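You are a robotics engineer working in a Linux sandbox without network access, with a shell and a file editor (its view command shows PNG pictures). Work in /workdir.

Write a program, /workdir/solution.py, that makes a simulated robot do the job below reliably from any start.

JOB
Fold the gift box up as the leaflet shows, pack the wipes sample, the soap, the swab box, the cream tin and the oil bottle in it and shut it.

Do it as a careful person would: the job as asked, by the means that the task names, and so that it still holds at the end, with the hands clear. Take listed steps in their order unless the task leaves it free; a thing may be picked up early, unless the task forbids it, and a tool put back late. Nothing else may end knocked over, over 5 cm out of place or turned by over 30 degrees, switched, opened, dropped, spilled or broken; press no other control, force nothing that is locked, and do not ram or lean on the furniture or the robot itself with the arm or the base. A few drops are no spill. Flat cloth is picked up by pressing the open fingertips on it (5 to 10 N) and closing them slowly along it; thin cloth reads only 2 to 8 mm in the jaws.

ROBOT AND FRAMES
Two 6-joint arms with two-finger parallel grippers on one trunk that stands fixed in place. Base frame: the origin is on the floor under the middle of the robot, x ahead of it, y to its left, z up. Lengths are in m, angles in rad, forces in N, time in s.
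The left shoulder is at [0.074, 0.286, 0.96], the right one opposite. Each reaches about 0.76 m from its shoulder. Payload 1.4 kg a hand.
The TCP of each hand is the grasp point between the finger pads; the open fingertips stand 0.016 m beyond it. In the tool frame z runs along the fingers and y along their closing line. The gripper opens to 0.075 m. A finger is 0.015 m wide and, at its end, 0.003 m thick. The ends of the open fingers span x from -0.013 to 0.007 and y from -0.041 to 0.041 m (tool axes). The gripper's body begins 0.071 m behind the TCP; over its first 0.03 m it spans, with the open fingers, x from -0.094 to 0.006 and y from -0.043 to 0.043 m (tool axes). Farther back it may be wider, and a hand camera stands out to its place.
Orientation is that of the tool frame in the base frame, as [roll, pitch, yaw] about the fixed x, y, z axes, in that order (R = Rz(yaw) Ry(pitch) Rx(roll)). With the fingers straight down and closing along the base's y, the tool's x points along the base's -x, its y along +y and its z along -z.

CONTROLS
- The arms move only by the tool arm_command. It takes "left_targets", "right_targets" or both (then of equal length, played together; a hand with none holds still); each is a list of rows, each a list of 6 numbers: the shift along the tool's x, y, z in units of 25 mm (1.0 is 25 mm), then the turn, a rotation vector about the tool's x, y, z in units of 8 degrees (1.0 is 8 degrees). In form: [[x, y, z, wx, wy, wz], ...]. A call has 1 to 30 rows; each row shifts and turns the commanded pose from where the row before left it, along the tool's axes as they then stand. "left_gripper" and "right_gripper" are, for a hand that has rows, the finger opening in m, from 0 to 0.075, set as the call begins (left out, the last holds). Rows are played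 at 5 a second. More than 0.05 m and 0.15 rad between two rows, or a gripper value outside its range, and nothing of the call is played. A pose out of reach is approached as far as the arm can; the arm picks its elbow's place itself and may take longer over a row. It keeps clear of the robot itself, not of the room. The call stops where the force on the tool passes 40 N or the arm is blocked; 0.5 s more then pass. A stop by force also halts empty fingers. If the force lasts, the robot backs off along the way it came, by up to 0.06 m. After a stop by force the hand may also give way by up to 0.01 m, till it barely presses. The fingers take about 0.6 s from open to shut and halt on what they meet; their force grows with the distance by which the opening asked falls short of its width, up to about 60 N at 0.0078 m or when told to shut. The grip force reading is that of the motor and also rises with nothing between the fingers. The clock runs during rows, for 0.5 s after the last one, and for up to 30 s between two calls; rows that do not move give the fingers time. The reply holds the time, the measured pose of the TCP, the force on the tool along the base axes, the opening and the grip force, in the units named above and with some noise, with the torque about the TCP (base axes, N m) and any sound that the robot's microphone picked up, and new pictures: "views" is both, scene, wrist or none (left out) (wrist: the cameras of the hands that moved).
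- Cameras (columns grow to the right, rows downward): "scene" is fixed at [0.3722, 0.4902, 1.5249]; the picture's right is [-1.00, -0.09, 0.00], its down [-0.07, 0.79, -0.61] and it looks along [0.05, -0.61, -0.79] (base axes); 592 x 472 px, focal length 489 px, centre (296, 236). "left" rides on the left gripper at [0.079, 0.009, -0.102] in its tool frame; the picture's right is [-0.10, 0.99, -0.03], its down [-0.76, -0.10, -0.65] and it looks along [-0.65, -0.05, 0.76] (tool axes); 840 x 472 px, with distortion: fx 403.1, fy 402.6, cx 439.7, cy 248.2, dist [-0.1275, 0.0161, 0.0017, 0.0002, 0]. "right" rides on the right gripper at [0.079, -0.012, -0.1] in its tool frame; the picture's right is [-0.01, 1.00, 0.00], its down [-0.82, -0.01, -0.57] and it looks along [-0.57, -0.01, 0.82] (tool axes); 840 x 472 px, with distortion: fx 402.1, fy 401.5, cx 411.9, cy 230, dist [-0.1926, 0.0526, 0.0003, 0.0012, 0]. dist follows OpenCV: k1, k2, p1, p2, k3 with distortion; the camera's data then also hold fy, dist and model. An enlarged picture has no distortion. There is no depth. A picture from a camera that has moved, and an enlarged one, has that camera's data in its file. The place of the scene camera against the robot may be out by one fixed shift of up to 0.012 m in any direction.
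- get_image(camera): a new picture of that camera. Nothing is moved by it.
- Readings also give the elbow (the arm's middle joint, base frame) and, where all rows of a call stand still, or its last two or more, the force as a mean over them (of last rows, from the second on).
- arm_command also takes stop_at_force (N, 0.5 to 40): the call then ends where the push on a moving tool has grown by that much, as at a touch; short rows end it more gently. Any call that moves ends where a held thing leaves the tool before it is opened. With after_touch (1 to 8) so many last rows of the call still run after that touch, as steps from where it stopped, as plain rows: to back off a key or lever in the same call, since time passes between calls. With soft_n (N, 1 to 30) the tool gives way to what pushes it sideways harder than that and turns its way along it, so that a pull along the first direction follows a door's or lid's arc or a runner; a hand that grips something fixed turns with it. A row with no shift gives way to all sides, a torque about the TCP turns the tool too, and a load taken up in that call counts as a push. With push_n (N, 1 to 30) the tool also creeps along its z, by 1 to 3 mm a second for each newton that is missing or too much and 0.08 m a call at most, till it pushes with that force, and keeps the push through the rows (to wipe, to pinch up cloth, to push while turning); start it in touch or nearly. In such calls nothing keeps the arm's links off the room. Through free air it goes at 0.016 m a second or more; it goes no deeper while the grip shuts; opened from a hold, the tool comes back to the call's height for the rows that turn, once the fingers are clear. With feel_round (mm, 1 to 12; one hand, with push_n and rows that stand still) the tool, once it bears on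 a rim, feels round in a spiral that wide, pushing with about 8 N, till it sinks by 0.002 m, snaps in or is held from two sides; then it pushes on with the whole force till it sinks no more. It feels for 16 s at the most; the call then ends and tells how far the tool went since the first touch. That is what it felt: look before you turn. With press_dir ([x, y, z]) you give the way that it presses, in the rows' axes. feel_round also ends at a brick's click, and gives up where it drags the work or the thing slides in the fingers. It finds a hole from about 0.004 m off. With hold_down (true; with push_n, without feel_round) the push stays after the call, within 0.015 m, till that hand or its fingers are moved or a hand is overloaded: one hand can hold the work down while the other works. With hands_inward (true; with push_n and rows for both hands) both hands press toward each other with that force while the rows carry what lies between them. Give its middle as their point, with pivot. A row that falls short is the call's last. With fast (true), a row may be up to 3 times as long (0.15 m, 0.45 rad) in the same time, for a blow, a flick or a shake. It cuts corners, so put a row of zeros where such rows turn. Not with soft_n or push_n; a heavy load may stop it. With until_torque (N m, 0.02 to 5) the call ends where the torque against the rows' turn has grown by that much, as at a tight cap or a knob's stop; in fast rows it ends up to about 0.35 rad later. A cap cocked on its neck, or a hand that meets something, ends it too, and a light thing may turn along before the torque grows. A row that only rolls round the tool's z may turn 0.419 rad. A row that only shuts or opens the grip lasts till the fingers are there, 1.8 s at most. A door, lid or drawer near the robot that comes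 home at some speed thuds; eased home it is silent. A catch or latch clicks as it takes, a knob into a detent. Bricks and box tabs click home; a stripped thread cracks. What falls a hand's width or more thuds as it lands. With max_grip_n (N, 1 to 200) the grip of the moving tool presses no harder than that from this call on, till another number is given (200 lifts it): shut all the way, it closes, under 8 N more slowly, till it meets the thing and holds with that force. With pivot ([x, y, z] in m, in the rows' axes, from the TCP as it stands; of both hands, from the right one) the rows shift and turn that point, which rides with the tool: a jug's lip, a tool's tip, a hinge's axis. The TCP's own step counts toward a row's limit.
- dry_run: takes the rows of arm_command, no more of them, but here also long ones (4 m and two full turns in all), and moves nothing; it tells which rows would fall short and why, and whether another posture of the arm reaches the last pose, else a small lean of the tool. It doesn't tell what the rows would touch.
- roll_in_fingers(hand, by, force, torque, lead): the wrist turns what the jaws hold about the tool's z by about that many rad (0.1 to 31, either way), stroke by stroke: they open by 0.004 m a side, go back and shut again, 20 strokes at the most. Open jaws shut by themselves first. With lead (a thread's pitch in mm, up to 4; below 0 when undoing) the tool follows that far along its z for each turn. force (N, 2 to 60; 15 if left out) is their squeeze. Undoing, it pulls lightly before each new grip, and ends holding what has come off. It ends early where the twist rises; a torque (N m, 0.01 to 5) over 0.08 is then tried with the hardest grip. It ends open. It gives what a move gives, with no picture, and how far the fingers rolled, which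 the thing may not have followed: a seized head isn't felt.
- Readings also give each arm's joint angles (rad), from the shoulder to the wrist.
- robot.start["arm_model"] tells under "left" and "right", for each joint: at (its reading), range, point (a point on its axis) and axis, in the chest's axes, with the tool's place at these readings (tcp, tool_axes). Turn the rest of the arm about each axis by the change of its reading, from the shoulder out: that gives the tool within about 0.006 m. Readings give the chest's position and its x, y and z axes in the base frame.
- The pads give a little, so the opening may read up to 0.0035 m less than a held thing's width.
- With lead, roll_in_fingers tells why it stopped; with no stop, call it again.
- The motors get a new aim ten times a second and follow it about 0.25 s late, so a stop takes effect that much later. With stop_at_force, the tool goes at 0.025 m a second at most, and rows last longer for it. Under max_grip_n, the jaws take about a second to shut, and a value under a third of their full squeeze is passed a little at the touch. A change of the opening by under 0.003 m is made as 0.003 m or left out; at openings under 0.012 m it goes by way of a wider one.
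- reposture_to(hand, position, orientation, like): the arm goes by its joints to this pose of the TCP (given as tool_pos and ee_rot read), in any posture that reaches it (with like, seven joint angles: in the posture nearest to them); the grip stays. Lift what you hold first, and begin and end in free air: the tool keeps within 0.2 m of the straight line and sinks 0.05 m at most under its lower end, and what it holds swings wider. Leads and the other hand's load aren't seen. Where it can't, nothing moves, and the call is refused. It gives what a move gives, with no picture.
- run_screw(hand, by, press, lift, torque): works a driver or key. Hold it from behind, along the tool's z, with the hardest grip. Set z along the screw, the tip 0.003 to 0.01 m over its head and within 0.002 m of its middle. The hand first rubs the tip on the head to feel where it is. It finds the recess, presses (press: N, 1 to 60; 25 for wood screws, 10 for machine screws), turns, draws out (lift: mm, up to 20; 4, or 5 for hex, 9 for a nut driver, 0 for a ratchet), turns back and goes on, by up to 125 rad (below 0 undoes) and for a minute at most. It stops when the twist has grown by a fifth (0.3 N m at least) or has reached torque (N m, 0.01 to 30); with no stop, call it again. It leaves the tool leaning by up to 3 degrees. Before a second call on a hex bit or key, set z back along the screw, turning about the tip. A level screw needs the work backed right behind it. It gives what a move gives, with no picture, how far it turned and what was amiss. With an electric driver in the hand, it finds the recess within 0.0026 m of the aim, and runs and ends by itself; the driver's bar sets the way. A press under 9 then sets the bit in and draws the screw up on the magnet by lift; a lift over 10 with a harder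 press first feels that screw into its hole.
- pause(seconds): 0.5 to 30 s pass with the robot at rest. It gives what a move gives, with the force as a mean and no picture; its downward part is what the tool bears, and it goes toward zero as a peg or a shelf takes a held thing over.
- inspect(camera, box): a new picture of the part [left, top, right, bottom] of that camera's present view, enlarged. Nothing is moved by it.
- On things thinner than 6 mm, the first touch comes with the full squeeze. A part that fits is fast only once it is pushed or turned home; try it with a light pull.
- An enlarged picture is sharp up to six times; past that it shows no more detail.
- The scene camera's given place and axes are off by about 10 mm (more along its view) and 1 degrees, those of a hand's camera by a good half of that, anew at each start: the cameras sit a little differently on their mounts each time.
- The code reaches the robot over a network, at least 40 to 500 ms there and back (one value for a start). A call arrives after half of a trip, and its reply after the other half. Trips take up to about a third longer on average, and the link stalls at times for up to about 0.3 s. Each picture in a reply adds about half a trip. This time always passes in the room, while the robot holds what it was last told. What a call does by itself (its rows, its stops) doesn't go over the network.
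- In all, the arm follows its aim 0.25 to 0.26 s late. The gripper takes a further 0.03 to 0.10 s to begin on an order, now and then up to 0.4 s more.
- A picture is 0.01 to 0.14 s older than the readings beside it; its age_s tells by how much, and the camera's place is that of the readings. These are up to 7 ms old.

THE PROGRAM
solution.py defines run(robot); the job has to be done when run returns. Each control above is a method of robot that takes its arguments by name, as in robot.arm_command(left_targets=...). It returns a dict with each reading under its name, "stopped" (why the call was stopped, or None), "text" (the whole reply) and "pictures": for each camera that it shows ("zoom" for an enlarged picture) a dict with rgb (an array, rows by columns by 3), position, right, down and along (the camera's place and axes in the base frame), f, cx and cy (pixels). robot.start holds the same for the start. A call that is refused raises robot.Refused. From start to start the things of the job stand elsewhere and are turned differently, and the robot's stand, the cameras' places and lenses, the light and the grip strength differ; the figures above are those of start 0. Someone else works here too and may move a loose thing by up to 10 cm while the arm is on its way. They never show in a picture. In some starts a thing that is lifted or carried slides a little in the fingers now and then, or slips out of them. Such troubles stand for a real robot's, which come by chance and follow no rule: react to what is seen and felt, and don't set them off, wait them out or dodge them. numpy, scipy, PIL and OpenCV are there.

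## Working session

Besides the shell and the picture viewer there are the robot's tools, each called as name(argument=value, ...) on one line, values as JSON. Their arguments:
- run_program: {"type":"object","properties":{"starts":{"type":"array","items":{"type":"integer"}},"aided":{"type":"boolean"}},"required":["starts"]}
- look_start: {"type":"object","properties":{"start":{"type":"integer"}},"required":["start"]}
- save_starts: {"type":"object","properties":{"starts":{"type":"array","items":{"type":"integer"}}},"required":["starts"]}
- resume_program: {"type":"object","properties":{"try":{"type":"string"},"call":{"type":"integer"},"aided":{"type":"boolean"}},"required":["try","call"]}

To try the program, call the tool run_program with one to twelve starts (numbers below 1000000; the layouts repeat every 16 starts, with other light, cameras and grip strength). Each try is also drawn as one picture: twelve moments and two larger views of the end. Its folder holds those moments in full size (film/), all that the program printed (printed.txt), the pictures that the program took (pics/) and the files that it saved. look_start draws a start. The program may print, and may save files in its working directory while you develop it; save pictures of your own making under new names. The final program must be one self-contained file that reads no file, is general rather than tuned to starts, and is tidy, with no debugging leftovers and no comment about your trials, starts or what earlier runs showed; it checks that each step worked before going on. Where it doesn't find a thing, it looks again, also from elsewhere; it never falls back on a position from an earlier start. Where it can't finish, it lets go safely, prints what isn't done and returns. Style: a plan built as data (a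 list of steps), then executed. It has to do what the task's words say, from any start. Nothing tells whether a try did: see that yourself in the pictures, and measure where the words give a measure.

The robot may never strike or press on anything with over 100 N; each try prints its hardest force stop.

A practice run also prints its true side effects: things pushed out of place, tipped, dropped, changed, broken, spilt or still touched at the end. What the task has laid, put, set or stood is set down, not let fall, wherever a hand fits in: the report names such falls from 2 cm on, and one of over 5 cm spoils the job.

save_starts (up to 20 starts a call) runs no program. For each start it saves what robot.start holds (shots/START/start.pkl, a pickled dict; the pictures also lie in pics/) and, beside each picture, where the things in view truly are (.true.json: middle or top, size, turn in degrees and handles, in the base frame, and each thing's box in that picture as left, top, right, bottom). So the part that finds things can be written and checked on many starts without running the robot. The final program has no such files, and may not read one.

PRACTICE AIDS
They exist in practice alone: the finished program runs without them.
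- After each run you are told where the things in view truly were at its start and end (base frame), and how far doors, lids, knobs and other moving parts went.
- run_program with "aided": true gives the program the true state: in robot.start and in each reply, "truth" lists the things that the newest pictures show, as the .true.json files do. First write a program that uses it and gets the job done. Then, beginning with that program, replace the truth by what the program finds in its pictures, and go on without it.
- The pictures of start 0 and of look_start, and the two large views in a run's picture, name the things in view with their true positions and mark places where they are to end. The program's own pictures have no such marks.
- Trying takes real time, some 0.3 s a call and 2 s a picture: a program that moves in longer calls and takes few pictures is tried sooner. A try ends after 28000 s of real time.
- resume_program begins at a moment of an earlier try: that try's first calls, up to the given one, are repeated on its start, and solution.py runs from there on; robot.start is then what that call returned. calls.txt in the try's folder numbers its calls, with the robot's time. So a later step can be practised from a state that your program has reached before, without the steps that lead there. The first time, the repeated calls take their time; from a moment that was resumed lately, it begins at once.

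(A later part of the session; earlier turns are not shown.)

```bash
cd /workdir && cat src/h_plan.py
```

```text
# ---------------------------------------------------------------- finding a way

@dataclass
class Ways:
    """The ways to do a knack: moves from `work` and, if there are any, one of the `holds` by the other hand.

    The knack moves the panel `moved` with all that hangs on it. The panels in `rests` need the table under them;
    the others that hang on `lifts` need room above.
    """
    work: list
    holds: list = ()
    moved: str = None
    rests: tuple = ()
    lifts: str = None
    turns: str = 'whh'

    def woven(self, work, hold):
        """The moves of both hands in one list; the first `turns` go to the work, the hold or both."""
        work, hold = iter(work), iter(hold)
        first = [replace(next(work), together=next(hold)) if who == 'b' else next(work if who == 'w' else hold) for who in self.turns]
        return [*first, *work, *hold]


def variants(knack, *choices):
    """The knack with each mix of the choices; the last choice changes most slowly."""
    return [knack(*choice[::-1]) for choice in product(*choices[::-1])]


def sampled(moves):
    """Keys that stand for the moves, and the hand's hull at each."""
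    keys, hulls, opening = [], [], 75
    for move in filter(lambda move: not move.unless, moves):
        opening = np.mean(move.holds) if move.holds else opening if move.opening is None else move.opening
        for key in move.keys:
            hull = carry(key.pose, hand_points(opening))
            if not keys or key is move.keys[-1] and np.any(key.force) or norm(hull - hulls[-1]).max() > (
                    12 if key is move.keys[-1] else 50):
                keys.append(key)
                hulls.append(hull)
    return keys, np.array(hulls)


def hull_of(moves):
    return sampled(moves)[1].reshape(-1, 3)


HAND_BLOCKS = np.array([[[0, -44, 150], [43, 50, 63]], [[0, 55, 124], [18, 46, 17]], [[0, -32, 74], [30, 38, 13]]])


def clears_box(moves, points):
    """Whether the body of the hand stays off the table and off these points of the box."""
    keys, hulls = sampled(moves)
    local = carry(inv(np.array([key.pose for key in keys])), points)
    touched = (np.abs(local[:, :, None] - HAND_BLOCKS[:, 0]) < HAND_BLOCKS[:, 1] + 5).all(-1).any()
    return not touched and hulls[:, hand_points(0)[:, 2] > 60, 2].min() > 8


def clears_walls(moves):
    """Whether the fingers stay within the walls of the box."""
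    points = hull_of(moves)
    return (np.abs(points[points[:, 2] < 54, :2] - [0, 3]) < [116, 61]).all()


def cheapest_ways(usable, turning, toll):
    """Costs of sliding the box from the first place of a grid to each, and the node before each on the way.

    `usable` tells for each grip at which places it works, and `turning` whether it can turn the box;
    the nodes of an added last layer are the box let go.
    """
    nodes = np.arange(usable.size + toll.size).reshape(-1, *toll.shape)
    gripped, free = nodes[:-1][usable], np.broadcast_to(nodes[-1], usable.shape)[usable]
    links = [(free, gripped, np.where(turning, 300., 500.)[gripped // toll.size]), (gripped, free, np.ones(len(free)))]
    for step in product((-1, 0, 1), repeat=3):
        both = usable & np.roll(usable, step, (1, 2, 3)) & (turning | (step[2] == 0))[:, None, None, None]
        links.append((np.roll(nodes[:-1], step, (1, 2, 3))[both], nodes[:-1][both],
                      np.broadcast_to(toll, both.shape)[both] + 20 * norm(step)))
    starts, ends, costs = (np.concatenate(column) for column in zip(*links))
    graph = csr_matrix((costs, (starts, ends)), (nodes.size, nodes.size))
    totals, before = dijkstra(graph, indices=usable.size, return_predecessors=True)
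    return totals[usable.size:], before


class Planner(Watcher):
    """Picks the way to do a knack, and first shifts the box or the gifts where there is no room for any."""

    def __init__(self, robot):
        super().__init__(robot)
        self.pinned, self.least_leeway, self.cramped = set(), 0, False

    def fixed_relief(self):
        return Relief(self.table, np.maximum(self.fixed, self.gift_heights(self.pinned & self.gifts.keys())))

    def margins(self, moves, frames, relief):
        """For the moves made in each of the frames: the leeway, roughly in degrees, and the arm's balls."""
        hand, (keys, hulls) = moves[0].hand, sampled(moves)
        joints = self.arms[hand].joints(frames[:, None] @ np.array([key.pose for key in keys]))
        pressed = np.reshape([key.pose[:3, 3] for key in keys if key.force[2] < -5], (-1, 3))
        footing = self.support[cells_of(carry(frames, pressed))].min(1, initial=999)
        margin = np.minimum(joint_room(joints).min(1) + 3 * self.cramped, footing / 3) - 3
        balls = np.zeros(joints.shape[:2] + (len(BALL_RADII), 3))
        live = margin > 0
        if live.any():
            turns = np.swapaxes(frames[live, :3, :3], 1, 2)
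            aims = strained(hand, joints[live], [key.force for key in keys] @ turns, [key.moment for key in keys] @ turns)
            balls[live] = arm_balls(hand, joints[live])
            margin[live] = np.min([
                margin[live], joint_room(aims).min(1), trunk_room(balls[live]).min(1) / 2 - 5,
                trunk_room(arm_balls(hand, aims)).min(1) / 2 - 5,
                relief.gap(carry(frames[live], hulls.reshape(-1, 3))).min(1) / 2 - 2,
                relief.gap(balls[live][:, :, OF_FOREARM]).min((1, 2)) / 2 - 25], 0)
        return margin, balls

    def berth(self, frames, points):
        """How far the points, in each of the frames, stay from the small things that are no part of the job."""
        return distance_to((self.fixed > 0) & (distance_to(self.fixed > 160) > 70))[cells_of(carry(frames, points))].min(1)

    def best_ways(self, ways, frames, relief):
        """For each frame, the greatest leeway, and the first moves that have it or have enough."""
        still = box_points(self.angles, [name for name in PANELS if not hangs_on(name, ways.moved)])
        holds = [(hold, *self.margins(hold, frames, relief)) for hold in ways.holds if clears_box(hold, still)]
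        found = [(np.full(len(frames), -1.), None)]
        for moves in filter(lambda moves: clears_box(moves, still), ways.work):
            margin, balls = self.margins(moves, frames, relief)
            if not ways.holds:
                found.append((margin, moves))
            for hold, its_margin, its_balls in holds:
                both = np.minimum(margin, its_margin)
                live = both > 0
                if hold[0].hand != moves[0].hand and live.any():
                    for key in range(its_balls.shape[1]):
                        both[live] = np.minimum(both[live], arms_apart(balls[live], its_balls[live, key:key + 1]).min(1))
                        live = both > 0
                    found.append((both, ways.woven(moves, hold)))
        margins = np.array([margin for margin, _ in found])
        feet = [(0, 0), PANELS[ways.moved or 'floor'].hinge, *(corner * .7 for name in ways.rests for corner in PANELS[name].outline)]
        footing = self.support[cells_of(carry(frames, np.pad(feet, ((0, 0), (0, 1)))))].min(1)
        lifted = [name for name in PANELS if hangs_on(name, ways.lifts) and not any(hangs_on(name, rest) for rest in ways.rests)]
        headroom = carry(frames, box_points(self.angles, lifted))[..., 0].min(1) - 190 if lifted else footing
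        berth = self.berth(frames, box_points(self.angles)[::2]) + (15 if self.cramped else -36)
        leeway = np.min([margins.max(0), footing / 2, headroom / 2, berth / 3], 0)
        return leeway, [found[i][1] for i in np.minimum(margins, 7).argmax(0)]

    def drag_needed(self, ways):
        """How far the flat blank would have to be dragged for one of the ways."""
        spots = grid_round(self.place, 240, 30).reshape(-1, 2)
        leeway, _ = self.best_ways(ways, self.on_table(np.c_[spots, np.full(len(spots), self.place[2])]), self.fixed_relief())
        return norm(spots - self.place[:2])[leeway > 2].min(initial=600)

    def grips(self):
        """Knacks that take hold of the box and slide it along a way. From a half-shut lid the hand leans away."""
        walls = [name for name in ('left side', 'right side') if self.angles[name] > 52]
        stances = ((0, 0), (0, -20), (0, 20)) if self.angles['lid'] < 20 else ((-34, 10), (-30, 16), (-20, 22), (-20, 33), (-20, 42))
        grips = [partial(slide_box, self.angles, *choice, *stance) for *choice, stance in product(walls, HANDS, SPINS, stances)]
        spots = () if self.angles['front wall'] > 80 else (-30, 50, 150) if self.angles['front wall'] < 10 else (50, 150)
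        return grips + [partial(drag_blank, *choice) for choice in product(HANDS, spots, ALL_SPINS)]

    def slide_for(self, leeway, relief):
        """Moves that slide the box to or toward a place where there is leeway, and its poses on the way."""
        steps = [np.fft.fftfreq(count, 1 / count) * step for count, step in ((27, 20), (41, 20), (36, 10))]
        places = self.place + np.stack(np.meshgrid(*steps, indexing='ij'), -1)
        free = (np.abs(places[..., :2] - [370, 140]) < [170, 310]).all(-1) | (norm(places - self.place) < 30)
        frames, points = self.on_table(places), box_points(self.angles)
        few, to_gifts = points[::4], distance_to(self.gift_heights(self.loose_gifts()) > 0)

        def room_at(some):
            placed, footing = carry(some, few), self.support[cells_of(carry(some, [points.mean(0), [0, 0, 0]]))]
            return np.min([relief.gap(placed).min(1) - 15, np.where(placed[..., 2] > 792, placed[..., 0] - 195, 99).min(1), footing.min(1) - 50], 0)

        room, toll = in_batches(room_at, frames[free]), np.zeros(free.shape)
        toll[free] = 120 * in_batches(lambda some: to_gifts[cells_of(carry(some, few))].min(1) < 15, frames[free]) - 5 * np.minimum(room, 0)
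        free[free] = room >= min(0, room[0] - 3)
        grips = [grip for grip in self.grips() if clears_box(grip([at()]), points)]
        usable = np.zeros((len(grips), *free.shape), bool)
        for i, grip in enumerate(grips):
            usable[i][free] = in_batches(lambda some: self.margins(grip([at()]), some, relief)[0], frames[free]) > 2
        costs, before = cheapest_ways(usable, np.array([grip.func is slide_box for grip in grips], bool), toll)
        frames, order = frames.reshape(-1, 4, 4), np.argsort(costs)[1:np.isfinite(costs).sum()]
        node, best = None, np.inf
        for first in range(0, len(order), 250):
            some = order[first:first + 250]
            if costs[some[0]] > best:
                break
            margin = leeway(frames[some])
            rating = np.where(margin > 1.5, costs[some] + 50 * np.maximum(7 - margin, 0), np.inf)
            if rating.min() < best:
                node, best = usable.size + some[rating.argmin()], rating.min()
        if node is None:
            raise NoRoom('there is no room for it')
        path = [node]
        while before[path[0]] != usable.size:
            path.insert(0, before[path[0]])
        leg = np.array(path[:np.argmax(np.array(path) >= usable.size)])
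        way = frames[leg % free.size]
        return grips[leg[0] // free.size](list(inv(self.box) @ way)), way

    def grasps(self, name, relief=None):
        """The hand, spin, tilt and step of each way to take a gift, the best first."""
        gift, relief, frame = GIFTS[name], relief or self.relief(but=[name]), self.on_table(self.gifts[name])
        grasps = product(HANDS, range(0, 360, 30 if gift.round else 180), range(-44, 45, 11), [0] if gift.round else (0, -15, 15))
        rated = [(self.margins(take(gift, *grasp), frame[None], relief)[0][0], grasp) for grasp in grasps]
        return [grasp for margin, grasp in sorted(rated, key=lambda way: np.abs(way[1][2:]).sum() / 4 - min(way[0], 8)) if margin > 0]

    def gifts_near(self, points):
        return [name for name in self.loose_gifts()
                if name not in self.pinned and GIFTS[name].gap(carry(inv(self.on_table(self.gifts[name])), points)).min() < 9]

    def carry_gift(self, name, grasp, moves, frame, place):
        """Takes a gift after a last look at it, sets it down by these moves and sees that it lies at its new place."""
        gift, hand = GIFTS[name], grasp[0]
        self.perform(take(gift, *grasp)[:1], self.on_table(self.gifts[name]))
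        self.confirm(name, hand)
        source = self.gifts[name]
        try:
            self.perform(take(gift, *grasp)[1:], self.on_table(source))
            self.perform(moves, frame)
        except Mishap:
            if gift.held[0] < self.driver.opening(hand) < gift.held[1]:
                self.perform(put(gift, *grasp), self.on_table(source))
            raise
        self.gifts[name] = place
        self.confirm(name, hand)

    def put_aside(self, name, keep_off, outward=1):
        """Moves a gift away from these points; one that cannot be moved counts as fixed for the rest of the step."""
        gift, relief = GIFTS[name], self.relief(but=[name])
        places = self.chance.uniform([200, -600, -180], [620, 780, 180], (16000, 3))
        places = places[((self.support > 45) & (distance_to(marked(keep_off)) > 60) & (distance_to(self.fixed > 0) > 50))[cells_of(places)]]
        frames = self.on_table(places)
        clear = relief.gap(carry(frames, np.r_[along_edges(gift.outline, 20, 1)[0], [[0, 0, 0]]])).min(1)
        merit = (outward * np.minimum(norm(places[:, :2] - [370, 120]), 500) - .5 * norm(places[:, :2] - self.gifts[name][:2])
                 + 4 * np.minimum(clear, 30) + 3 * np.minimum(self.berth(frames, gift.points), 80)
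                 - 3 * np.maximum(norm(np.abs(places[:, :2]) - SHOULDER['left'][:2, 3]), 460))
        for grasp in self.grasps(name):
            good = (self.margins(put(gift, *grasp[:3]), frames, relief)[0] > 5) & (clear > 12)
            if good.any():
                place = places[good][merit[good].argmax()]
                return self.carry_gift(name, grasp, put(gift, *grasp[:3]), self.on_table(place), place)
        self.pinned.add(name)

    def make_room(self, moves, way):
        """Puts aside the gifts that these moves or the box on its way would meet, and tells whether there were any."""
        swept = np.r_[carry(self.box, hull_of(moves)), carry(way, box_points(self.angles)).reshape(-1, 3)]
        near = self.gifts_near(swept)
        for name in sorted(near, key=lambda name: -len(self.grasps(name))):
            self.put_aside(name, swept[swept[:, 2] < self.table + 60])
        return bool(near)

    def shift_box(self, leeway, relief):
        moves, way = self.slide_for(leeway, relief)
        pinned = len(self.pinned)
        self.make_room(moves, way)
        if len(self.pinned) == pinned:
            self.work_on_box(moves)
            self.move_box(place_of(way[-1]))

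    def prepare(self, make_ways):
        """The moves of a way that works, once all has been shifted for it."""
        for _ in range(15):
            ways, relief = make_ways(self.angles), self.fixed_relief()
            (margin,), (moves,) = self.best_ways(ways, self.box[None], relief)
            if margin <= self.least_leeway:
                self.shift_box(lambda frames: self.best_ways(ways, frames, relief)[0] - self.least_leeway, relief)
            elif not self.make_room(moves, self.box):
                return moves
            self.look()
        raise Mishap('the box does not come to a good place')

    def draw_near(self, name):
        """Drags a gift toward the strip where the hands reach best."""
        x, y, _ = self.gifts[name]
        shift, frame, relief = np.array([370 - x, 250 * np.sign(y) - y]), at(x, y, self.table), self.relief(but=GIFTS)
        shift *= min(1, 110 / norm(shift))
        drags = variants(partial(drag_gift, GIFTS[name], shift), HANDS, variants(leaning, range(0, 360, 20), (15, 40, 52, 60), SPINS))
        leeway = np.array([self.margins(moves, frame[None], relief)[0][0] for moves in drags])
        if leeway.max() > 0:
            self.perform(drags[leeway.argmax()], frame)
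            self.search(name, self.gifts.pop(name)[:2] + shift)

    def uncover(self, name):
        """The ways to take a gift, once neither its place nor the box nor the other gifts keep the hands from it."""
        for _ in range(4):
            grasps, relief = self.grasps(name), self.fixed_relief()
            if grasps:
                return grasps
            grasps = self.grasps(name, relief)
            if not grasps:
                self.draw_near(name)
            for grasp in grasps[:1]:
                hull = carry(self.on_table(self.gifts[name]), hull_of(take(GIFTS[name], *grasp)))
                near = set(self.gifts_near(hull)) - {name}
                for other in near:
                    self.put_aside(other, hull)
                if not near:
                    gaps = distance_to(marked(hull))
                    self.shift_box(lambda frames: gaps[cells_of(carry(frames, box_points(self.angles)))].min(1) / 2 - 12, relief)
                    self.look()
        raise Mishap(f'the {name} cannot be got at')

    def work_on_box(self, moves, leaves=(), spring=()):
        """Makes the moves, unless a look on arrival shows that the box has been moved."""
        self.make_way(moves, self.box)
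        self.do(moves[0], self.box)
        self.confirm_box(moves[0].hand)
        try:
            for move in moves[1:]:
                self.do(move, self.box)
        finally:
            self.expected, self.feared = dict(leaves), dict(spring)

    def packed(self, name):
        """Whether a gift lies in the box: in its slot, or else where no hand can take it."""
        if not self.in_box(name):
            return False
        off = GIFTS[name].shift(GIFTS[name].slot, place_of(inv(self.box) @ self.on_table(self.gifts[name])))
        return norm(off) < 25 or not self.grasps(name)

    def pack(self, name):
        x, y, yaw = GIFTS[name].slot
        slot = at(x, y, 2 * HALF_BOARD) @ rz(yaw)
        pairs = []

        def ways(_):
            firsts = {(grasp[0], grasp[2]): grasp for grasp in reversed(self.uncover(name))}
            pairs[:] = [(grasp, put(GIFTS[name], hand, spin, tilt, frame=slot)) for (hand, tilt), grasp in firsts.items() for spin in SPINS]
            return Ways([moves for _, moves in pairs if clears_walls(moves)])

        if name not in self.gifts:
            self.search(name, self.place)
        if self.packed(name):
            return
        try:
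            moves = self.prepare(ways)
        except NoRoom:
            self.put_aside(name, carry(self.box, box_points(self.angles)), outward=-1)
            moves = self.prepare(ways)
        self.carry_gift(name, next(grasp for grasp, its in pairs if its is moves), moves, self.box, place_of(self.box @ slot))

    def attempt(self, step):
        self.pinned = set()
        if self.angles['front wall'] < 70:
            self.driver.clicks = 0
        try:
            step.do(self)
            self.least_leeway, self.cramped, self.missed = 0, False, {}
        except TROUBLES as mishap:
            print(f'  trouble: {mishap}')
            self.least_leeway = 4 * isinstance(mishap, OutOfReach)
            self.cramped |= isinstance(mishap, NoRoom)
            self.let_go()
        self.persist(self.look)
```

```bash
cd /workdir && cat src/b_arm.py
```

```text
# ---------------------------------------------------------------- arms
# The hand's frame has its origin between the fingertips, z up the fingers, x along their closing
# line and y toward the camera.

TOOL_TO_HAND = at(z=16) @ rx(180) @ rz(-90)
WRIST_TO_HAND = at(166.3, 0, -44) @ ry(90) @ TOOL_TO_HAND
LINKS = [(at(), 2), (at(20), 1), (at(z=264), 1), (at(245, 0, 60), 1), (at(74), 2), (at(), 0)]
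SHOULDER = {'left': at(60, 300, 960), 'right': at(60, -300, 960)}
JOINT_RANGE = np.array([[-148, -88, -68, -88, -88, -118], [148, 118, 85, 88, 88, 118]])
JOINT_STIFFNESS = np.radians([70e3, 70e3, 65e3, 12e3, 10.5e3, 10e3])
HAND_BALLS = np.array([[-36, -3, 7], [36, -3, 7], [-44, -6, 60], [44, -6, 60], [-22, -61, 80], [22, -61, 80],
                       [0, 0, 6], [0, -20, 41], [0, -44, 81], [0, -44, 116], [0, -44, 156], [0, 87, 127], [0, 40, 124]])
WRIST_BALLS = np.array([[74, 0, 0], [100, 0, -45], [70, 0, 50], [45, 0, 5]])
BALL_RADII = np.array([14, 14, 24, 24, 52, 52] + [14, 27, 50, 47, 35, 21, 15] + [40, 30, 48, 54] + [55, 49, 44, 44] + [45, 45, 45, 55])
OF_HAND, OF_FOREARM, OF_UPPER_ARM, BUT_FINGERS = slice(0, 16), slice(15, 21), slice(21, 25), slice(6, 25)
TRUNK = np.array([156, 440, 852])


def arm_frames(hand, joints):
    """The frame after each joint, then that of the hand."""
    frames = [SHOULDER[hand]]
    for i, (link, axis) in enumerate(LINKS):
        frames.append(frames[-1] @ link @ turn(axis, joints[..., i]))
    return frames[1:] + [frames[-1] @ WRIST_TO_HAND]


def hand_pose(hand, joints):
    return arm_frames(hand, joints)[-1]


def joints_for(hand, pose):
    """Inverse kinematics. For a pose out of reach the elbow is given past its stretched angle."""
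    wrist = inv(SHOULDER[hand]) @ pose @ inv(WRIST_TO_HAND)
    swing = atan2(wrist[..., 1, 3], wrist[..., 0, 3])
    wrist = rz(-swing) @ wrist
    pitch = wrap(atan2(-wrist[..., 2, 0], wrist[..., 0, 0]) - 90) + 90
    yaw = np.degrees(np.arcsin(np.clip(wrist[..., 1, 0], -1, 1)))
    roll = atan2(-wrist[..., 1, 2], wrist[..., 1, 1])
    out, up = wrist[..., 0, 3] - 20 - 74 * cos(pitch), wrist[..., 2, 3] + 74 * sin(pitch)
    forearm = np.hypot(245, 60)
    stretch = (out ** 2 + up ** 2 - 264 ** 2 - forearm ** 2) / (2 * 264 * forearm)
    bend = np.degrees(np.arccos(np.clip(stretch, -1, 1))) - 100 * np.maximum(stretch - 1, 0)
    shoulder = atan2(out, up) - atan2(forearm * sin(bend), 264 + forearm * cos(bend))
    elbow = bend - atan2(245, 60)
    return np.stack([swing, shoulder, elbow, pitch - shoulder - elbow, yaw, roll], -1)


def joint_room(joints):
    """Degrees left to the nearest joint stop, or to a nearly stretched elbow."""
    to_stop = np.minimum(joints - JOINT_RANGE[0], JOINT_RANGE[1] - joints).min(-1)
    return np.minimum(to_stop, (joints[..., 2] + 62) / 2)


def strained(hand, joints, force, moment):
    """The aims at which the soft joints, standing at these angles, exert this load at the fingertips."""
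    frames = arm_frames(hand, joints)
    torques = [(frame[..., :3, axis] * (moment + np.cross(frames[-1][..., :3, 3] - frame[..., :3, 3], force))).sum(-1)
               for frame, (_, axis) in zip(frames, LINKS)]
    return joints + np.stack(torques, -1) / JOINT_STIFFNESS


def arm_balls(hand, joints):
    """Middles of the balls that enclose the hand, the forearm and the upper arm."""
    frames = arm_frames(hand, joints)
    forearm = carry(frames[2], [[245 * share, 0, 60 * min(1, 4 * share)] for share in (1, .75, .5, .25)])
    upper_arm = carry(frames[1], [[0, 0, z] for z in (264, 176, 88, 0)])
    return np.concatenate([carry(frames[-1], HAND_BALLS), carry(frames[3], WRIST_BALLS), forearm, upper_arm], -2)


def arms_apart(balls, others, own=BUT_FINGERS, theirs=BUT_FINGERS):
    gaps = norm(balls[..., own, None, :] - others[..., None, theirs, :]) - BALL_RADII[own, None] - BALL_RADII[theirs]
    return gaps.min((-1, -2))


def trunk_room(balls):
    """The least gap between the hand and the trunk, the mast behind the shoulders or its own arm."""
    hand = balls[..., OF_HAND, :]
    beyond = np.stack([hand[..., 0], np.abs(hand[..., 1]), hand[..., 2]], -1) - TRUNK
    to_trunk = norm(np.maximum(beyond, 0)) + np.minimum(beyond.max(-1), 0)
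    gaps = np.minimum(to_trunk, hand[..., 0] - 10) - BALL_RADII[OF_HAND]
    return np.minimum(gaps.min(-1), arms_apart(balls, balls, OF_HAND, OF_UPPER_ARM))


class Arm:
    """Tells how an arm truly stands for a reading, and what to command for a true pose."""

    ERROR_SPREAD = np.array([1, 1, 1, 3, 3, 1] + [6, 6, 6, .4, .4, .4] + [5, 5, 5, .7, .7, .7])

    def __init__(self, hand):
        self.hand = hand
        self.errors = np.zeros(18)

    def mount(self):
        return SHOULDER[self.hand] @ from_vector(self.errors[6:12]) @ inv(SHOULDER[self.hand])

    def true_pose(self, read):
        return self.mount() @ hand_pose(self.hand, joints_for(self.hand, read) + self.errors[:6])

    def true_camera(self, read, camera):
        return self.true_pose(read) @ inv(read) @ camera @ from_vector(self.errors[12:])

    def joints(self, pose):
        return joints_for(self.hand, inv(self.mount()) @ pose) - self.errors[:6]

    def command(self, pose, force, moment):
        """The pose to command so that the soft arm comes to this pose, exerting this load."""
        joints = strained(self.hand, self.joints(pose), force, moment)
        return hand_pose(self.hand, np.clip(joints, *(JOINT_RANGE * .995)))


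def read_pose(reply, hand):
    tool = at(*np.multiply(reply[hand + '_tool_pos'], 1000))
    tool[:3, :3] = Rotation.from_euler('xyz', reply[hand + '_ee_rot']).as_matrix()
    return tool @ TOOL_TO_HAND


def grip_of(hand, opening, squeeze=200):
    return {} if opening is None else {hand + '_gripper': min(opening, 75) / 1000, 'max_grip_n': squeeze}


class Driver:
    """Sends paths to the robot and keeps track of what it was last told."""

    def __init__(self, robot):
        self.robot = robot
        self.reply = robot.start
        self.commanded = {hand: self.read(hand) for hand in HANDS}
        self.clicks = self.stops_in_a_row = 0

    def read(self, hand):
        return read_pose(self.reply, hand)

    def opening(self, hand):
        return self.reply[hand + '_opening'] * 1000

    def joints(self, hand):
        return joints_for(hand, self.commanded[hand])

    def rows_through(self, hand, poses, stride=40, swing=8):
        """The path through the poses, cut into rows of at most that shift and turn."""
        rows, last = [], self.commanded[hand]
        for pose in poses:
            step = to_vector(inv(last) @ pose)
            count = int(max(norm(step[:3]) / stride, norm(step[3:]) / swing)) + 1
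            rows += [blend(last, pose, (i + 1) / count) for i in range(count)]
            last = pose
        return rows

    def send(self, paths, grip):
        """Plays the rows in one call, and tells why it was stopped, if it was."""
        targets = {}
        for hand, rows in paths.items():
            tools = np.array([self.commanded[hand], *rows]) @ inv(TOOL_TO_HAND)
            targets[hand + '_targets'] = (to_vector(inv(tools[:-1]) @ tools[1:]) / [25, 25, 25, 8, 8, 8]).tolist()
        try:
            self.reply = self.robot.arm_command(**targets, **grip)
        except self.robot.Refused as refusal:
            raise Mishap(f'a move was refused ({refusal})') from None
        self.clicks += str(self.reply.get('heard')).count('click')
        self.commanded.update({hand: rows[-1] for hand, rows in paths.items()})
        if any('out of reach' in key for key in self.reply):
            self.stay(paths)
            raise OutOfReach('a pose is out of reach')
        return self.reply['stopped'] or 'an arm has gone slack' * any(map(self.slack, HANDS))

    def play(self, paths, wait=0, loosely=False, snaps=False, **grip):
        """Plays the rows of one hand or of both, and waits at the last.

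        After a stop that is allowed, both hands take up their loads again; one whose hold keeps slipping stays where it is.
        """
        count = max(map(len, paths.values()))
        paths = {hand: [rows[i * len(rows) // count] for i in range(count)] + rows[-1:] * round(5 * wait) for hand, rows in paths.items()}
        stop = self.send({hand: rows[:30] for hand, rows in paths.items()}, grip)
        self.stops_in_a_row = self.stops_in_a_row + 1 if stop else 0
        if stop:
            rest = {hand: [self.commanded[hand]] for hand in HANDS}
            self.stay(HANDS)
            slip = re.search(r'row (\d+).*left the tool', stop)
            if not (snaps or slip and loosely) or self.stops_in_a_row > 10:
                raise Mishap(f'a move ended early ({stop})')
            for hand, rows in paths.items():
                stays = snaps or self.stops_in_a_row > 3 and hand + ' hand' in stop
                rest[hand] = [self.commanded[hand]] if stays else rows[max(int(slip[1]), 1) - 1:]
            self.play({hand: self.rows_through(hand, rows, 20) for hand, rows in rest.items()}, loosely=True, **grip)
        elif count + round(5 * wait) > 30:
            self.play({hand: rows[30:] for hand, rows in paths.items()}, 0, loosely, snaps)

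    def stay(self, hands):
        self.commanded.update({hand: self.read(hand) for hand in hands})
        for hand in hands:
            self.anchor(hand)

    def anchor(self, hand):
        """Sends the commanded pose in full: rows are only steps from it, and any stop shifts it by an untold amount."""
        tool = self.commanded[hand] @ inv(TOOL_TO_HAND)
        with suppress(self.robot.Refused):
            self.reply = {**self.reply, **self.robot.reposture_to(
                hand=hand, position=(tool[:3, 3] / 1000).tolist(), like=self.reply[hand + '_joint angles'],
                orientation=Rotation.from_matrix(tool[:3, :3]).as_euler('xyz').tolist())}

    def slack(self, hand):
        """Whether the hand is farther from its commanded pose than its load explains, as after a stop between calls."""
        return norm((self.commanded[hand] - self.read(hand))[:3, 3]) > 50 + 9 * norm(np.array(self.reply[hand + '_ft_force']))
```

```bash
cd /workdir && cat dev/harness.py && cat dev/mock.py && cat dev/build && ls runs | tail -20 && grep -n "stop\|trouble" runs/113_start153/printed.txt | head -20
```

```text
import sys,pickle,glob,time,os
sys.path.insert(0,'/workdir/dev')
import sol
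from sol import *
np.set_printoptions(precision=1,suppress=True,linewidth=170)
TRUE={n:'gift box '+{'flap':'lid flap','left wing':'left lid wing','right wing':'right lid wing'}.get(n,n) for n in FLAT}
SH={n:''.join(w[0] for w in n.split()) if ' ' in n else n for n in FLAT}
def P(*a):
    with open('out.txt','a') as f: print(*a,file=f)
def load(run):
    out=[]
    with open(glob.glob(f"/workdir/runs/{run if '_' in run else run+'*'}/log.pkl")[0],'rb') as f:
        while True:
            try: out.append(pickle.load(f))
            except EOFError: return out
def tr(d):
    s=' '.join(f"{SH[k]}={d[v]['now']:.0f}" for k,v in TRUE.items() if v in d and abs(d[v]['now'])>1.5); b=d.get('gift box')
    return (f"box {np.round(np.array(b['centre'])*1000).astype(int)} {b['yaw']:.0f} "+(f"tilt {b['tilt']} " if b['tilt'] else '') if b else '')+s
class Tap:
    def __init__(s,robot,n=0):
        s.r=robot; s.start=robot.start; s.Refused=robot.Refused; s.n=n; s.truth={}; s.note('start',{},robot.start)
    def note(s,name,kw,r):
        if 'heard' in r: P('  heard',r['heard'])
        for t in r.get('truth') or []: s.truth[t['name']]=dict(t,_n=s.n)
        with open('log.pkl','ab') as f: pickle.dump(dict(n=s.n,name=name,kw=kw,r=dict(r,pictures={k:dict(p,rgb=cv2.imencode('.jpg',np.uint8(p['rgb']))[1]) for k,p in (r.get('pictures') or {}).items()})),f)
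    def __getattr__(s,name):
        if name.startswith('__'): raise AttributeError(name)
        def f(**kw):
            r=getattr(s.r,name)(**kw); s.n+=1; s.note(name,kw,r); return r
        return f
def save(w,tag='',quiet=False):
    t=w.driver.robot; w.driver.robot=None; w.driver.reply=dict(w.driver.reply)
    pickle.dump((w.__dict__,t.truth),open(f'ck{t.n}.pkl','wb')); w.driver.robot=t
    if not quiet: P('ck',t.n,tag,'t',w.driver.reply['clock'])
def ck(run,n=None,cls=None):
    f=sorted(glob.glob(f"/workdir/runs/{run if '_' in run else run+'*'}/ck{n or '*'}.pkl"),key=os.path.getmtime)[0]
    w=object.__new__(cls or Worker); w.__dict__,w.truth0=pickle.load(open(f,'rb')); w.feared={}; return w
def restore(robot,run,n,cls=None):
    w=ck(run,n,cls); w.driver.robot=Tap(robot,n); w.driver.robot.truth={**w.truth0,**({} if hasattr(type(robot),'mock') else w.driver.robot.truth)}; return w

def true_place(T):
    b=T['gift box']; c=np.array(b['centre'])*1000; yaw=b['yaw']
    v=[]
    for k in ('front wall','back wall','left side','right side'):
        t=T.get(TRUE[k])
        if t and t.get('_n')==b.get('_n'):
            d=np.array(t['pivot'])*1000-c; h=PANELS[k].hinge; v.append((wrap(atan2(d[1],d[0])-atan2(h[1],h[0])-yaw),norm(np.array(h))**2))
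    if v: yaw+=np.clip(sum(a*b for a,b in v)/(sum(b for a,b in v)+80**2),-.5,.5)
    return at(c[0],c[1],0)@rz(yaw)

def _get(v): return dict(v.__dict__,rgb=cv2.imencode('.png',v.rgb,[cv2.IMWRITE_PNG_COMPRESSION,1])[1])
def _set(v,d): v.__dict__.update(d); v.other_arm=np.r_[[v.other_arm[2]]*6,v.other_arm] if d.get('other_arm') is not None and len(v.other_arm)==19 else d.get('other_arm'); v.rgb=v.rgb if v.rgb.ndim==3 else cv2.imdecode(v.rgb,1)
View.__getstate__,View.__setstate__=_get,_set
def short(A,B={}): return ' '.join(f'{SH[k]}={v:.0f}' for k,v in A.items() if abs(v-B.get(k,0))>2.5)
def I(v): return str(np.round(v).astype(int).tolist()).replace(' ','')
class Dev(Planner):
    """aided: the box comes from the truth. lines: S step, T trouble, rest indented"""
    aided=True; shots=(); i=0
    def true_state(s):
        T=s.driver.robot.truth
        if not hasattr(s,'fix'): s.fix=at(*s.place[:2])@rz(s.place[2])@inv(true_place(T))
        return place_of(s.fix@true_place(T)),{k:T[v]['now'] if v in T else 0 for k,v in TRUE.items()}
    def zoom(s,pts=None):
        v=s.scene0; u=v.project(carry(s.box,box_points(s.angles) if pts is None else pts)); lo,hi=u.min(0)-14,u.max(0)+14
        with suppress(s.driver.robot.Refused): s.driver.robot.inspect(camera='scene',box=[int(max(0,lo[0])),int(max(0,lo[1])),int(min(v.rgb.shape[1],hi[0])),int(min(v.rgb.shape[0],hi[1]))])
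    def survey(s):
        s.scene0=View(s.driver.robot.start['pictures']['scene']); super().survey()
        P('S survey',I(s.place),round(s.table,1),len(s.sightings),len(s.gifts))
        if s.driver.robot.truth: s.true_state()
        save(s); s.views=s.sightings=[]
    def track(s,views):
        T=s.driver.robot.truth; rec=dict(n=s.driver.robot.n,views=views,table=s.table,place=s.place,angles=dict(s.angles),expected=dict(s.expected),gifts=dict(s.gifts))
        out=A,ag,sure=super().track(views); rec['found']=s.place,A; e=''
        if T:
            p,B=rec['true']=s.true_state(); rec['stale']=[n for n in FLAT if T.get(TRUE[n],{}).get('_n',-1)<rec['n']-2]; rec['tilt']=T['gift box']['tilt']
            e=f"err {I(wrap(s.place-p))} {short({k:A[k]-B[k] for k in A if abs(A[k]-B[k])>4})}"
        P('  look',rec['n'],len(views),f'{ag:.2f}','' if sure else 'UNSURE',e)
        with open('looks.pkl','ab') as f: pickle.dump(rec,f)
        return out
    def confirm_box(s,hand):
        p=s.place; super().confirm_box(hand); P('  hover',np.round(s.place-p,1))
    def confirm(s,name,hand):
        try: super().confirm(name,hand)
        finally:
            t=s.driver.robot.truth.get(name)
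            if t: P('  gift',name,I(s.gifts.get(name,[0])),'true',I(place_of(s.fix@at(*np.array(t['centre'][:2])*1000)@rz(t['yaw']))),t['tilt'],t['foot_top_z'])
    def say(s,hand,tag='',key=None):
        d=s.driver; r=d.reply; H=inv(s.box)@s.arms[hand].true_pose(d.read(hand)); F=-s.box[:3,:3].T@r.get(hand+'_mean force',r[hand+'_ft_force'])
        e=f"d{I(H[:3,3]-key.pose[:3,3])} {norm(to_vector(inv(H)@key.pose)[3:]):.0f}deg"; T=d.robot.truth; ch=[]
        if T:
            now={k:T[v]['now'] for k,v in TRUE.items() if v in T}; last=getattr(s,'_last',{}); b=T['gift box']; now['box']=(*np.round(np.array(b['centre'])*1000).astype(int).tolist(),int(b['yaw']),b['tilt'])
            ch=[k for k in now if k not in last or np.abs(np.subtract(now[k],last[k])).max()>1.1]; s._last={**last,**{k:now[k] for k in ch}}
        P(' ',d.robot.n,tag,hand[0],e,'F'+I(F),f"o{d.opening(hand):.1f} g{r[hand+'_grip_force']:.0f}",*[f"{SH[k]}={now[k]:.0f}" if k!='box' else I(now[k]) for k in ch if last])
    def do(s,m,frame):
        s.i+=1
        if m.unless and m.unless(s): return
        try: super().do(m,frame)
        finally:
            for p in (m,m.together):
                if p and not m.arrive: s.say(p.hand,s.i,p.keys[-1].placed(inv(s.box)@frame))
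        if s.i in s.shots: s.zoom()
    def make_way(s,moves,frame):
        s.i=-1; k=moves[1 if len(moves)>1 and moves[1].hand==moves[0].hand else 0].keys[-1]
        P('  way',moves[0].hand,I(k.pose[:3,3]),'z',I(k.pose[:3,2]*10),'y',I(k.pose[:3,1]*10),'q',I(s.arms[moves[0].hand].joints(frame@k.pose))); super().make_way(moves,frame)
    def slide_for(s,*a):
        t=time.time(); m,way=super().slide_for(*a); P('M slide',m[0].hand,I(s.place),'->',I(place_of(way[-1])),f'{time.time()-t:.0f}s'); return m,way
    def put_aside(s,name,k,**kw):
        a=s.gifts[name]; super().put_aside(name,k,**kw); P('M aside',name,I(a),I(s.gifts[name]))
    def attempt(s,step):
        A=dict(s.angles); n=s.driver.robot.n; super().attempt(step); save(s,quiet=True)
        P(f"S {n}-{s.driver.robot.n} {SH.get(step.part,step.part)} {step.what.split()[0]} {I(s.place)} {short(s.angles,A)}{'' if step.done(s) else ' FAILED'}")
def _print(*a):
    if a[0].startswith('  '): P('T',*a)
sol.print=_print
def resume(robot,run,n,cls=Dev):
    w=restore(robot,run,n,cls); w._last={}; w.missed={}; w.views=w.sightings=[]; return w
def plan_of(w):
    if not hasattr(w,'sides'): w.sides=order_of_sides(w)
    return make_plan(*w.sides)
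def go(w,first=0,last=None):
    t=time.time(); plan=plan_of(w)[first:last]
    try: execute(w,plan)
    except Lost as e: P('T lost',e)
    w.park(); P('S end',[p.part for p in plan[:1]],'clock',w.driver.reply['clock'],'real',round(time.time()-t),'cpu',round(time.process_time()),'MB',__import__('resource').getrusage(0).ru_maxrss//1000)
SP=(0,180)
def resume_any(robot,cks):
    """cks: {run: n}; picks the one whose box is where robot.start shows it"""
    r=robot.start; T={t['name']:t for t in r['truth']}
    def off(run):
        U=ck(run,cks[run],Dev).truth0
        return norm(np.subtract(U['gift box']['centre'],T['gift box']['centre']))
    run=min(cks,key=off); w=resume(robot,run,cks[run]); w.cramped=False; w.__dict__.setdefault('trims',{h:np.zeros(3) for h in HANDS}); return w
"""planning only: python mock.py RUN[@call] ..."""
import sys; sys.path.insert(0,'/workdir/dev')
from harness import *
import harness
OUT=[]; sol.print=lambda t:OUT.append(t) if t.startswith('  ') else None
class Dry(Planner):
    def do(s,m,frame):
        for p in (m,m.together):
            if p: s.driver.commanded[p.hand]=s.rows_of(p,frame)[-1]
    def travel(s,hand,goal,*a,**k): s.driver.commanded[hand]=hand_pose(hand,goal)
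    def look(s):
        if len(s.expected)==2 and all('ear' in k for k in s.expected):
            h=min(HANDS,key=lambda h:s.driver.commanded[h][2,3]); y=(inv(s.box)@s.driver.commanded[h])[1,3]; s.expected={k:17 for k in s.expected if ('back' in k)==(y>0)}
        s.angles.update(s.expected); s.expected={}; s.park(); s.move_box(s.place+s.chance.normal(0,[5,5,2]))
    def confirm(s,*a): pass
    def confirm_box(s,*a): pass
    def let_go(s): pass
    def slide_for(s,*a):
        try: m,way=super().slide_for(*a)
        except Mishap as e:
            L=e.__traceback__.tb_next.tb_frame.f_locals; pl=L['places'].reshape(-1,3); fr=L['free'].ravel(); o=L['order']; idx=np.nonzero(fr)[0][::3]; good=idx[in_batches(a[0],L['frames'][idx])>1.5]
            rg=lambda p:f'{len(p)}'+(I(p.min(0))+I(p.max(0)) if len(p) else '')
            OUT.append(f" at{I(s.place)} free {fr.sum()} start grips {L['usable'].reshape(len(L['usable']),-1)[:,0]*1} reach {rg(pl[o])} good {rg(pl[good])}"); raise
        OUT.append('>'+I(place_of(way[-1]))); return m,way
    def put_aside(s,name,k,**kw): a=s.gifts[name]; super().put_aside(name,k,**kw); OUT.append(' '+name[:3]+(f'PIN{len(s.grasps(name))}'+I(a) if name in s.pinned else I(s.gifts[name][:2])))
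    def uncover(s,name):
        try: return super().uncover(name)
        except Mishap: OUT.append(f' gift{I(s.gifts[name])} box{I(s.place)} {len(s.grasps(name,s.fixed_relief()))} pin{s.pinned}'); raise
    def attempt(s,step): OUT.append('|'+SH.get(step.part,step.part[:5])); super().attempt(step)
def fresh(r,cls):
    w=ck(*r.split('@'),cls=cls)
    if not hasattr(w,'gifts'):
        w.expected={}; w.pinned=set()
        for v in w.views+list(w.lenses.values()): v.opening=75; v.cast=np.zeros(3,np.float32); v.other_arm=arm_balls(OTHER[v.hand],PARKED[OTHER[v.hand]])
    f=f'/tmp/map_{r}.pkl'
    if os.path.exists(f) and os.path.getmtime(f)>os.path.getmtime('/workdir/src/e_room.py'): w.support,w.fixed,w.gifts=pickle.load(open(f,'rb'))
    elif '@' not in r: w.map_table(); pickle.dump((w.support,w.fixed,w.gifts),open(f,'wb'))
    w.least_leeway=0; w.missed={}; w.cramped=False; w.trims={h:np.zeros(3) for h in HANDS}
    return w
if __name__=='__main__':
  for r in sys.argv[1:]:
    w=fresh(r,Dry); w.park(); OUT[:]=[r,I(w.place)]; t=time.time()
    try: OUT.append(str(execute(w,plan_of(w))))
    except Lost: OUT.append('LOST')
    print(''.join(OUT),f'{time.time()-t:.0f}s',__import__('resource').getrusage(0).ru_maxrss//1000,flush=True)
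#!/bin/bash
cd /workdir; python - <<'P'
import glob
open('dev/sol.py','w').write('\n\n'.join(open(f).read() for f in sorted(glob.glob('src/*.py'))))
P
104_start148
104_start149
104_start150
104_start151
105_start144
106_start144
107_start144
108_start144
109_start144
110_start144
111_start144
112_start144
113_start152
113_start153
113_start154
113_start155
113_start156
113_start157
113_start158
113_start159
```

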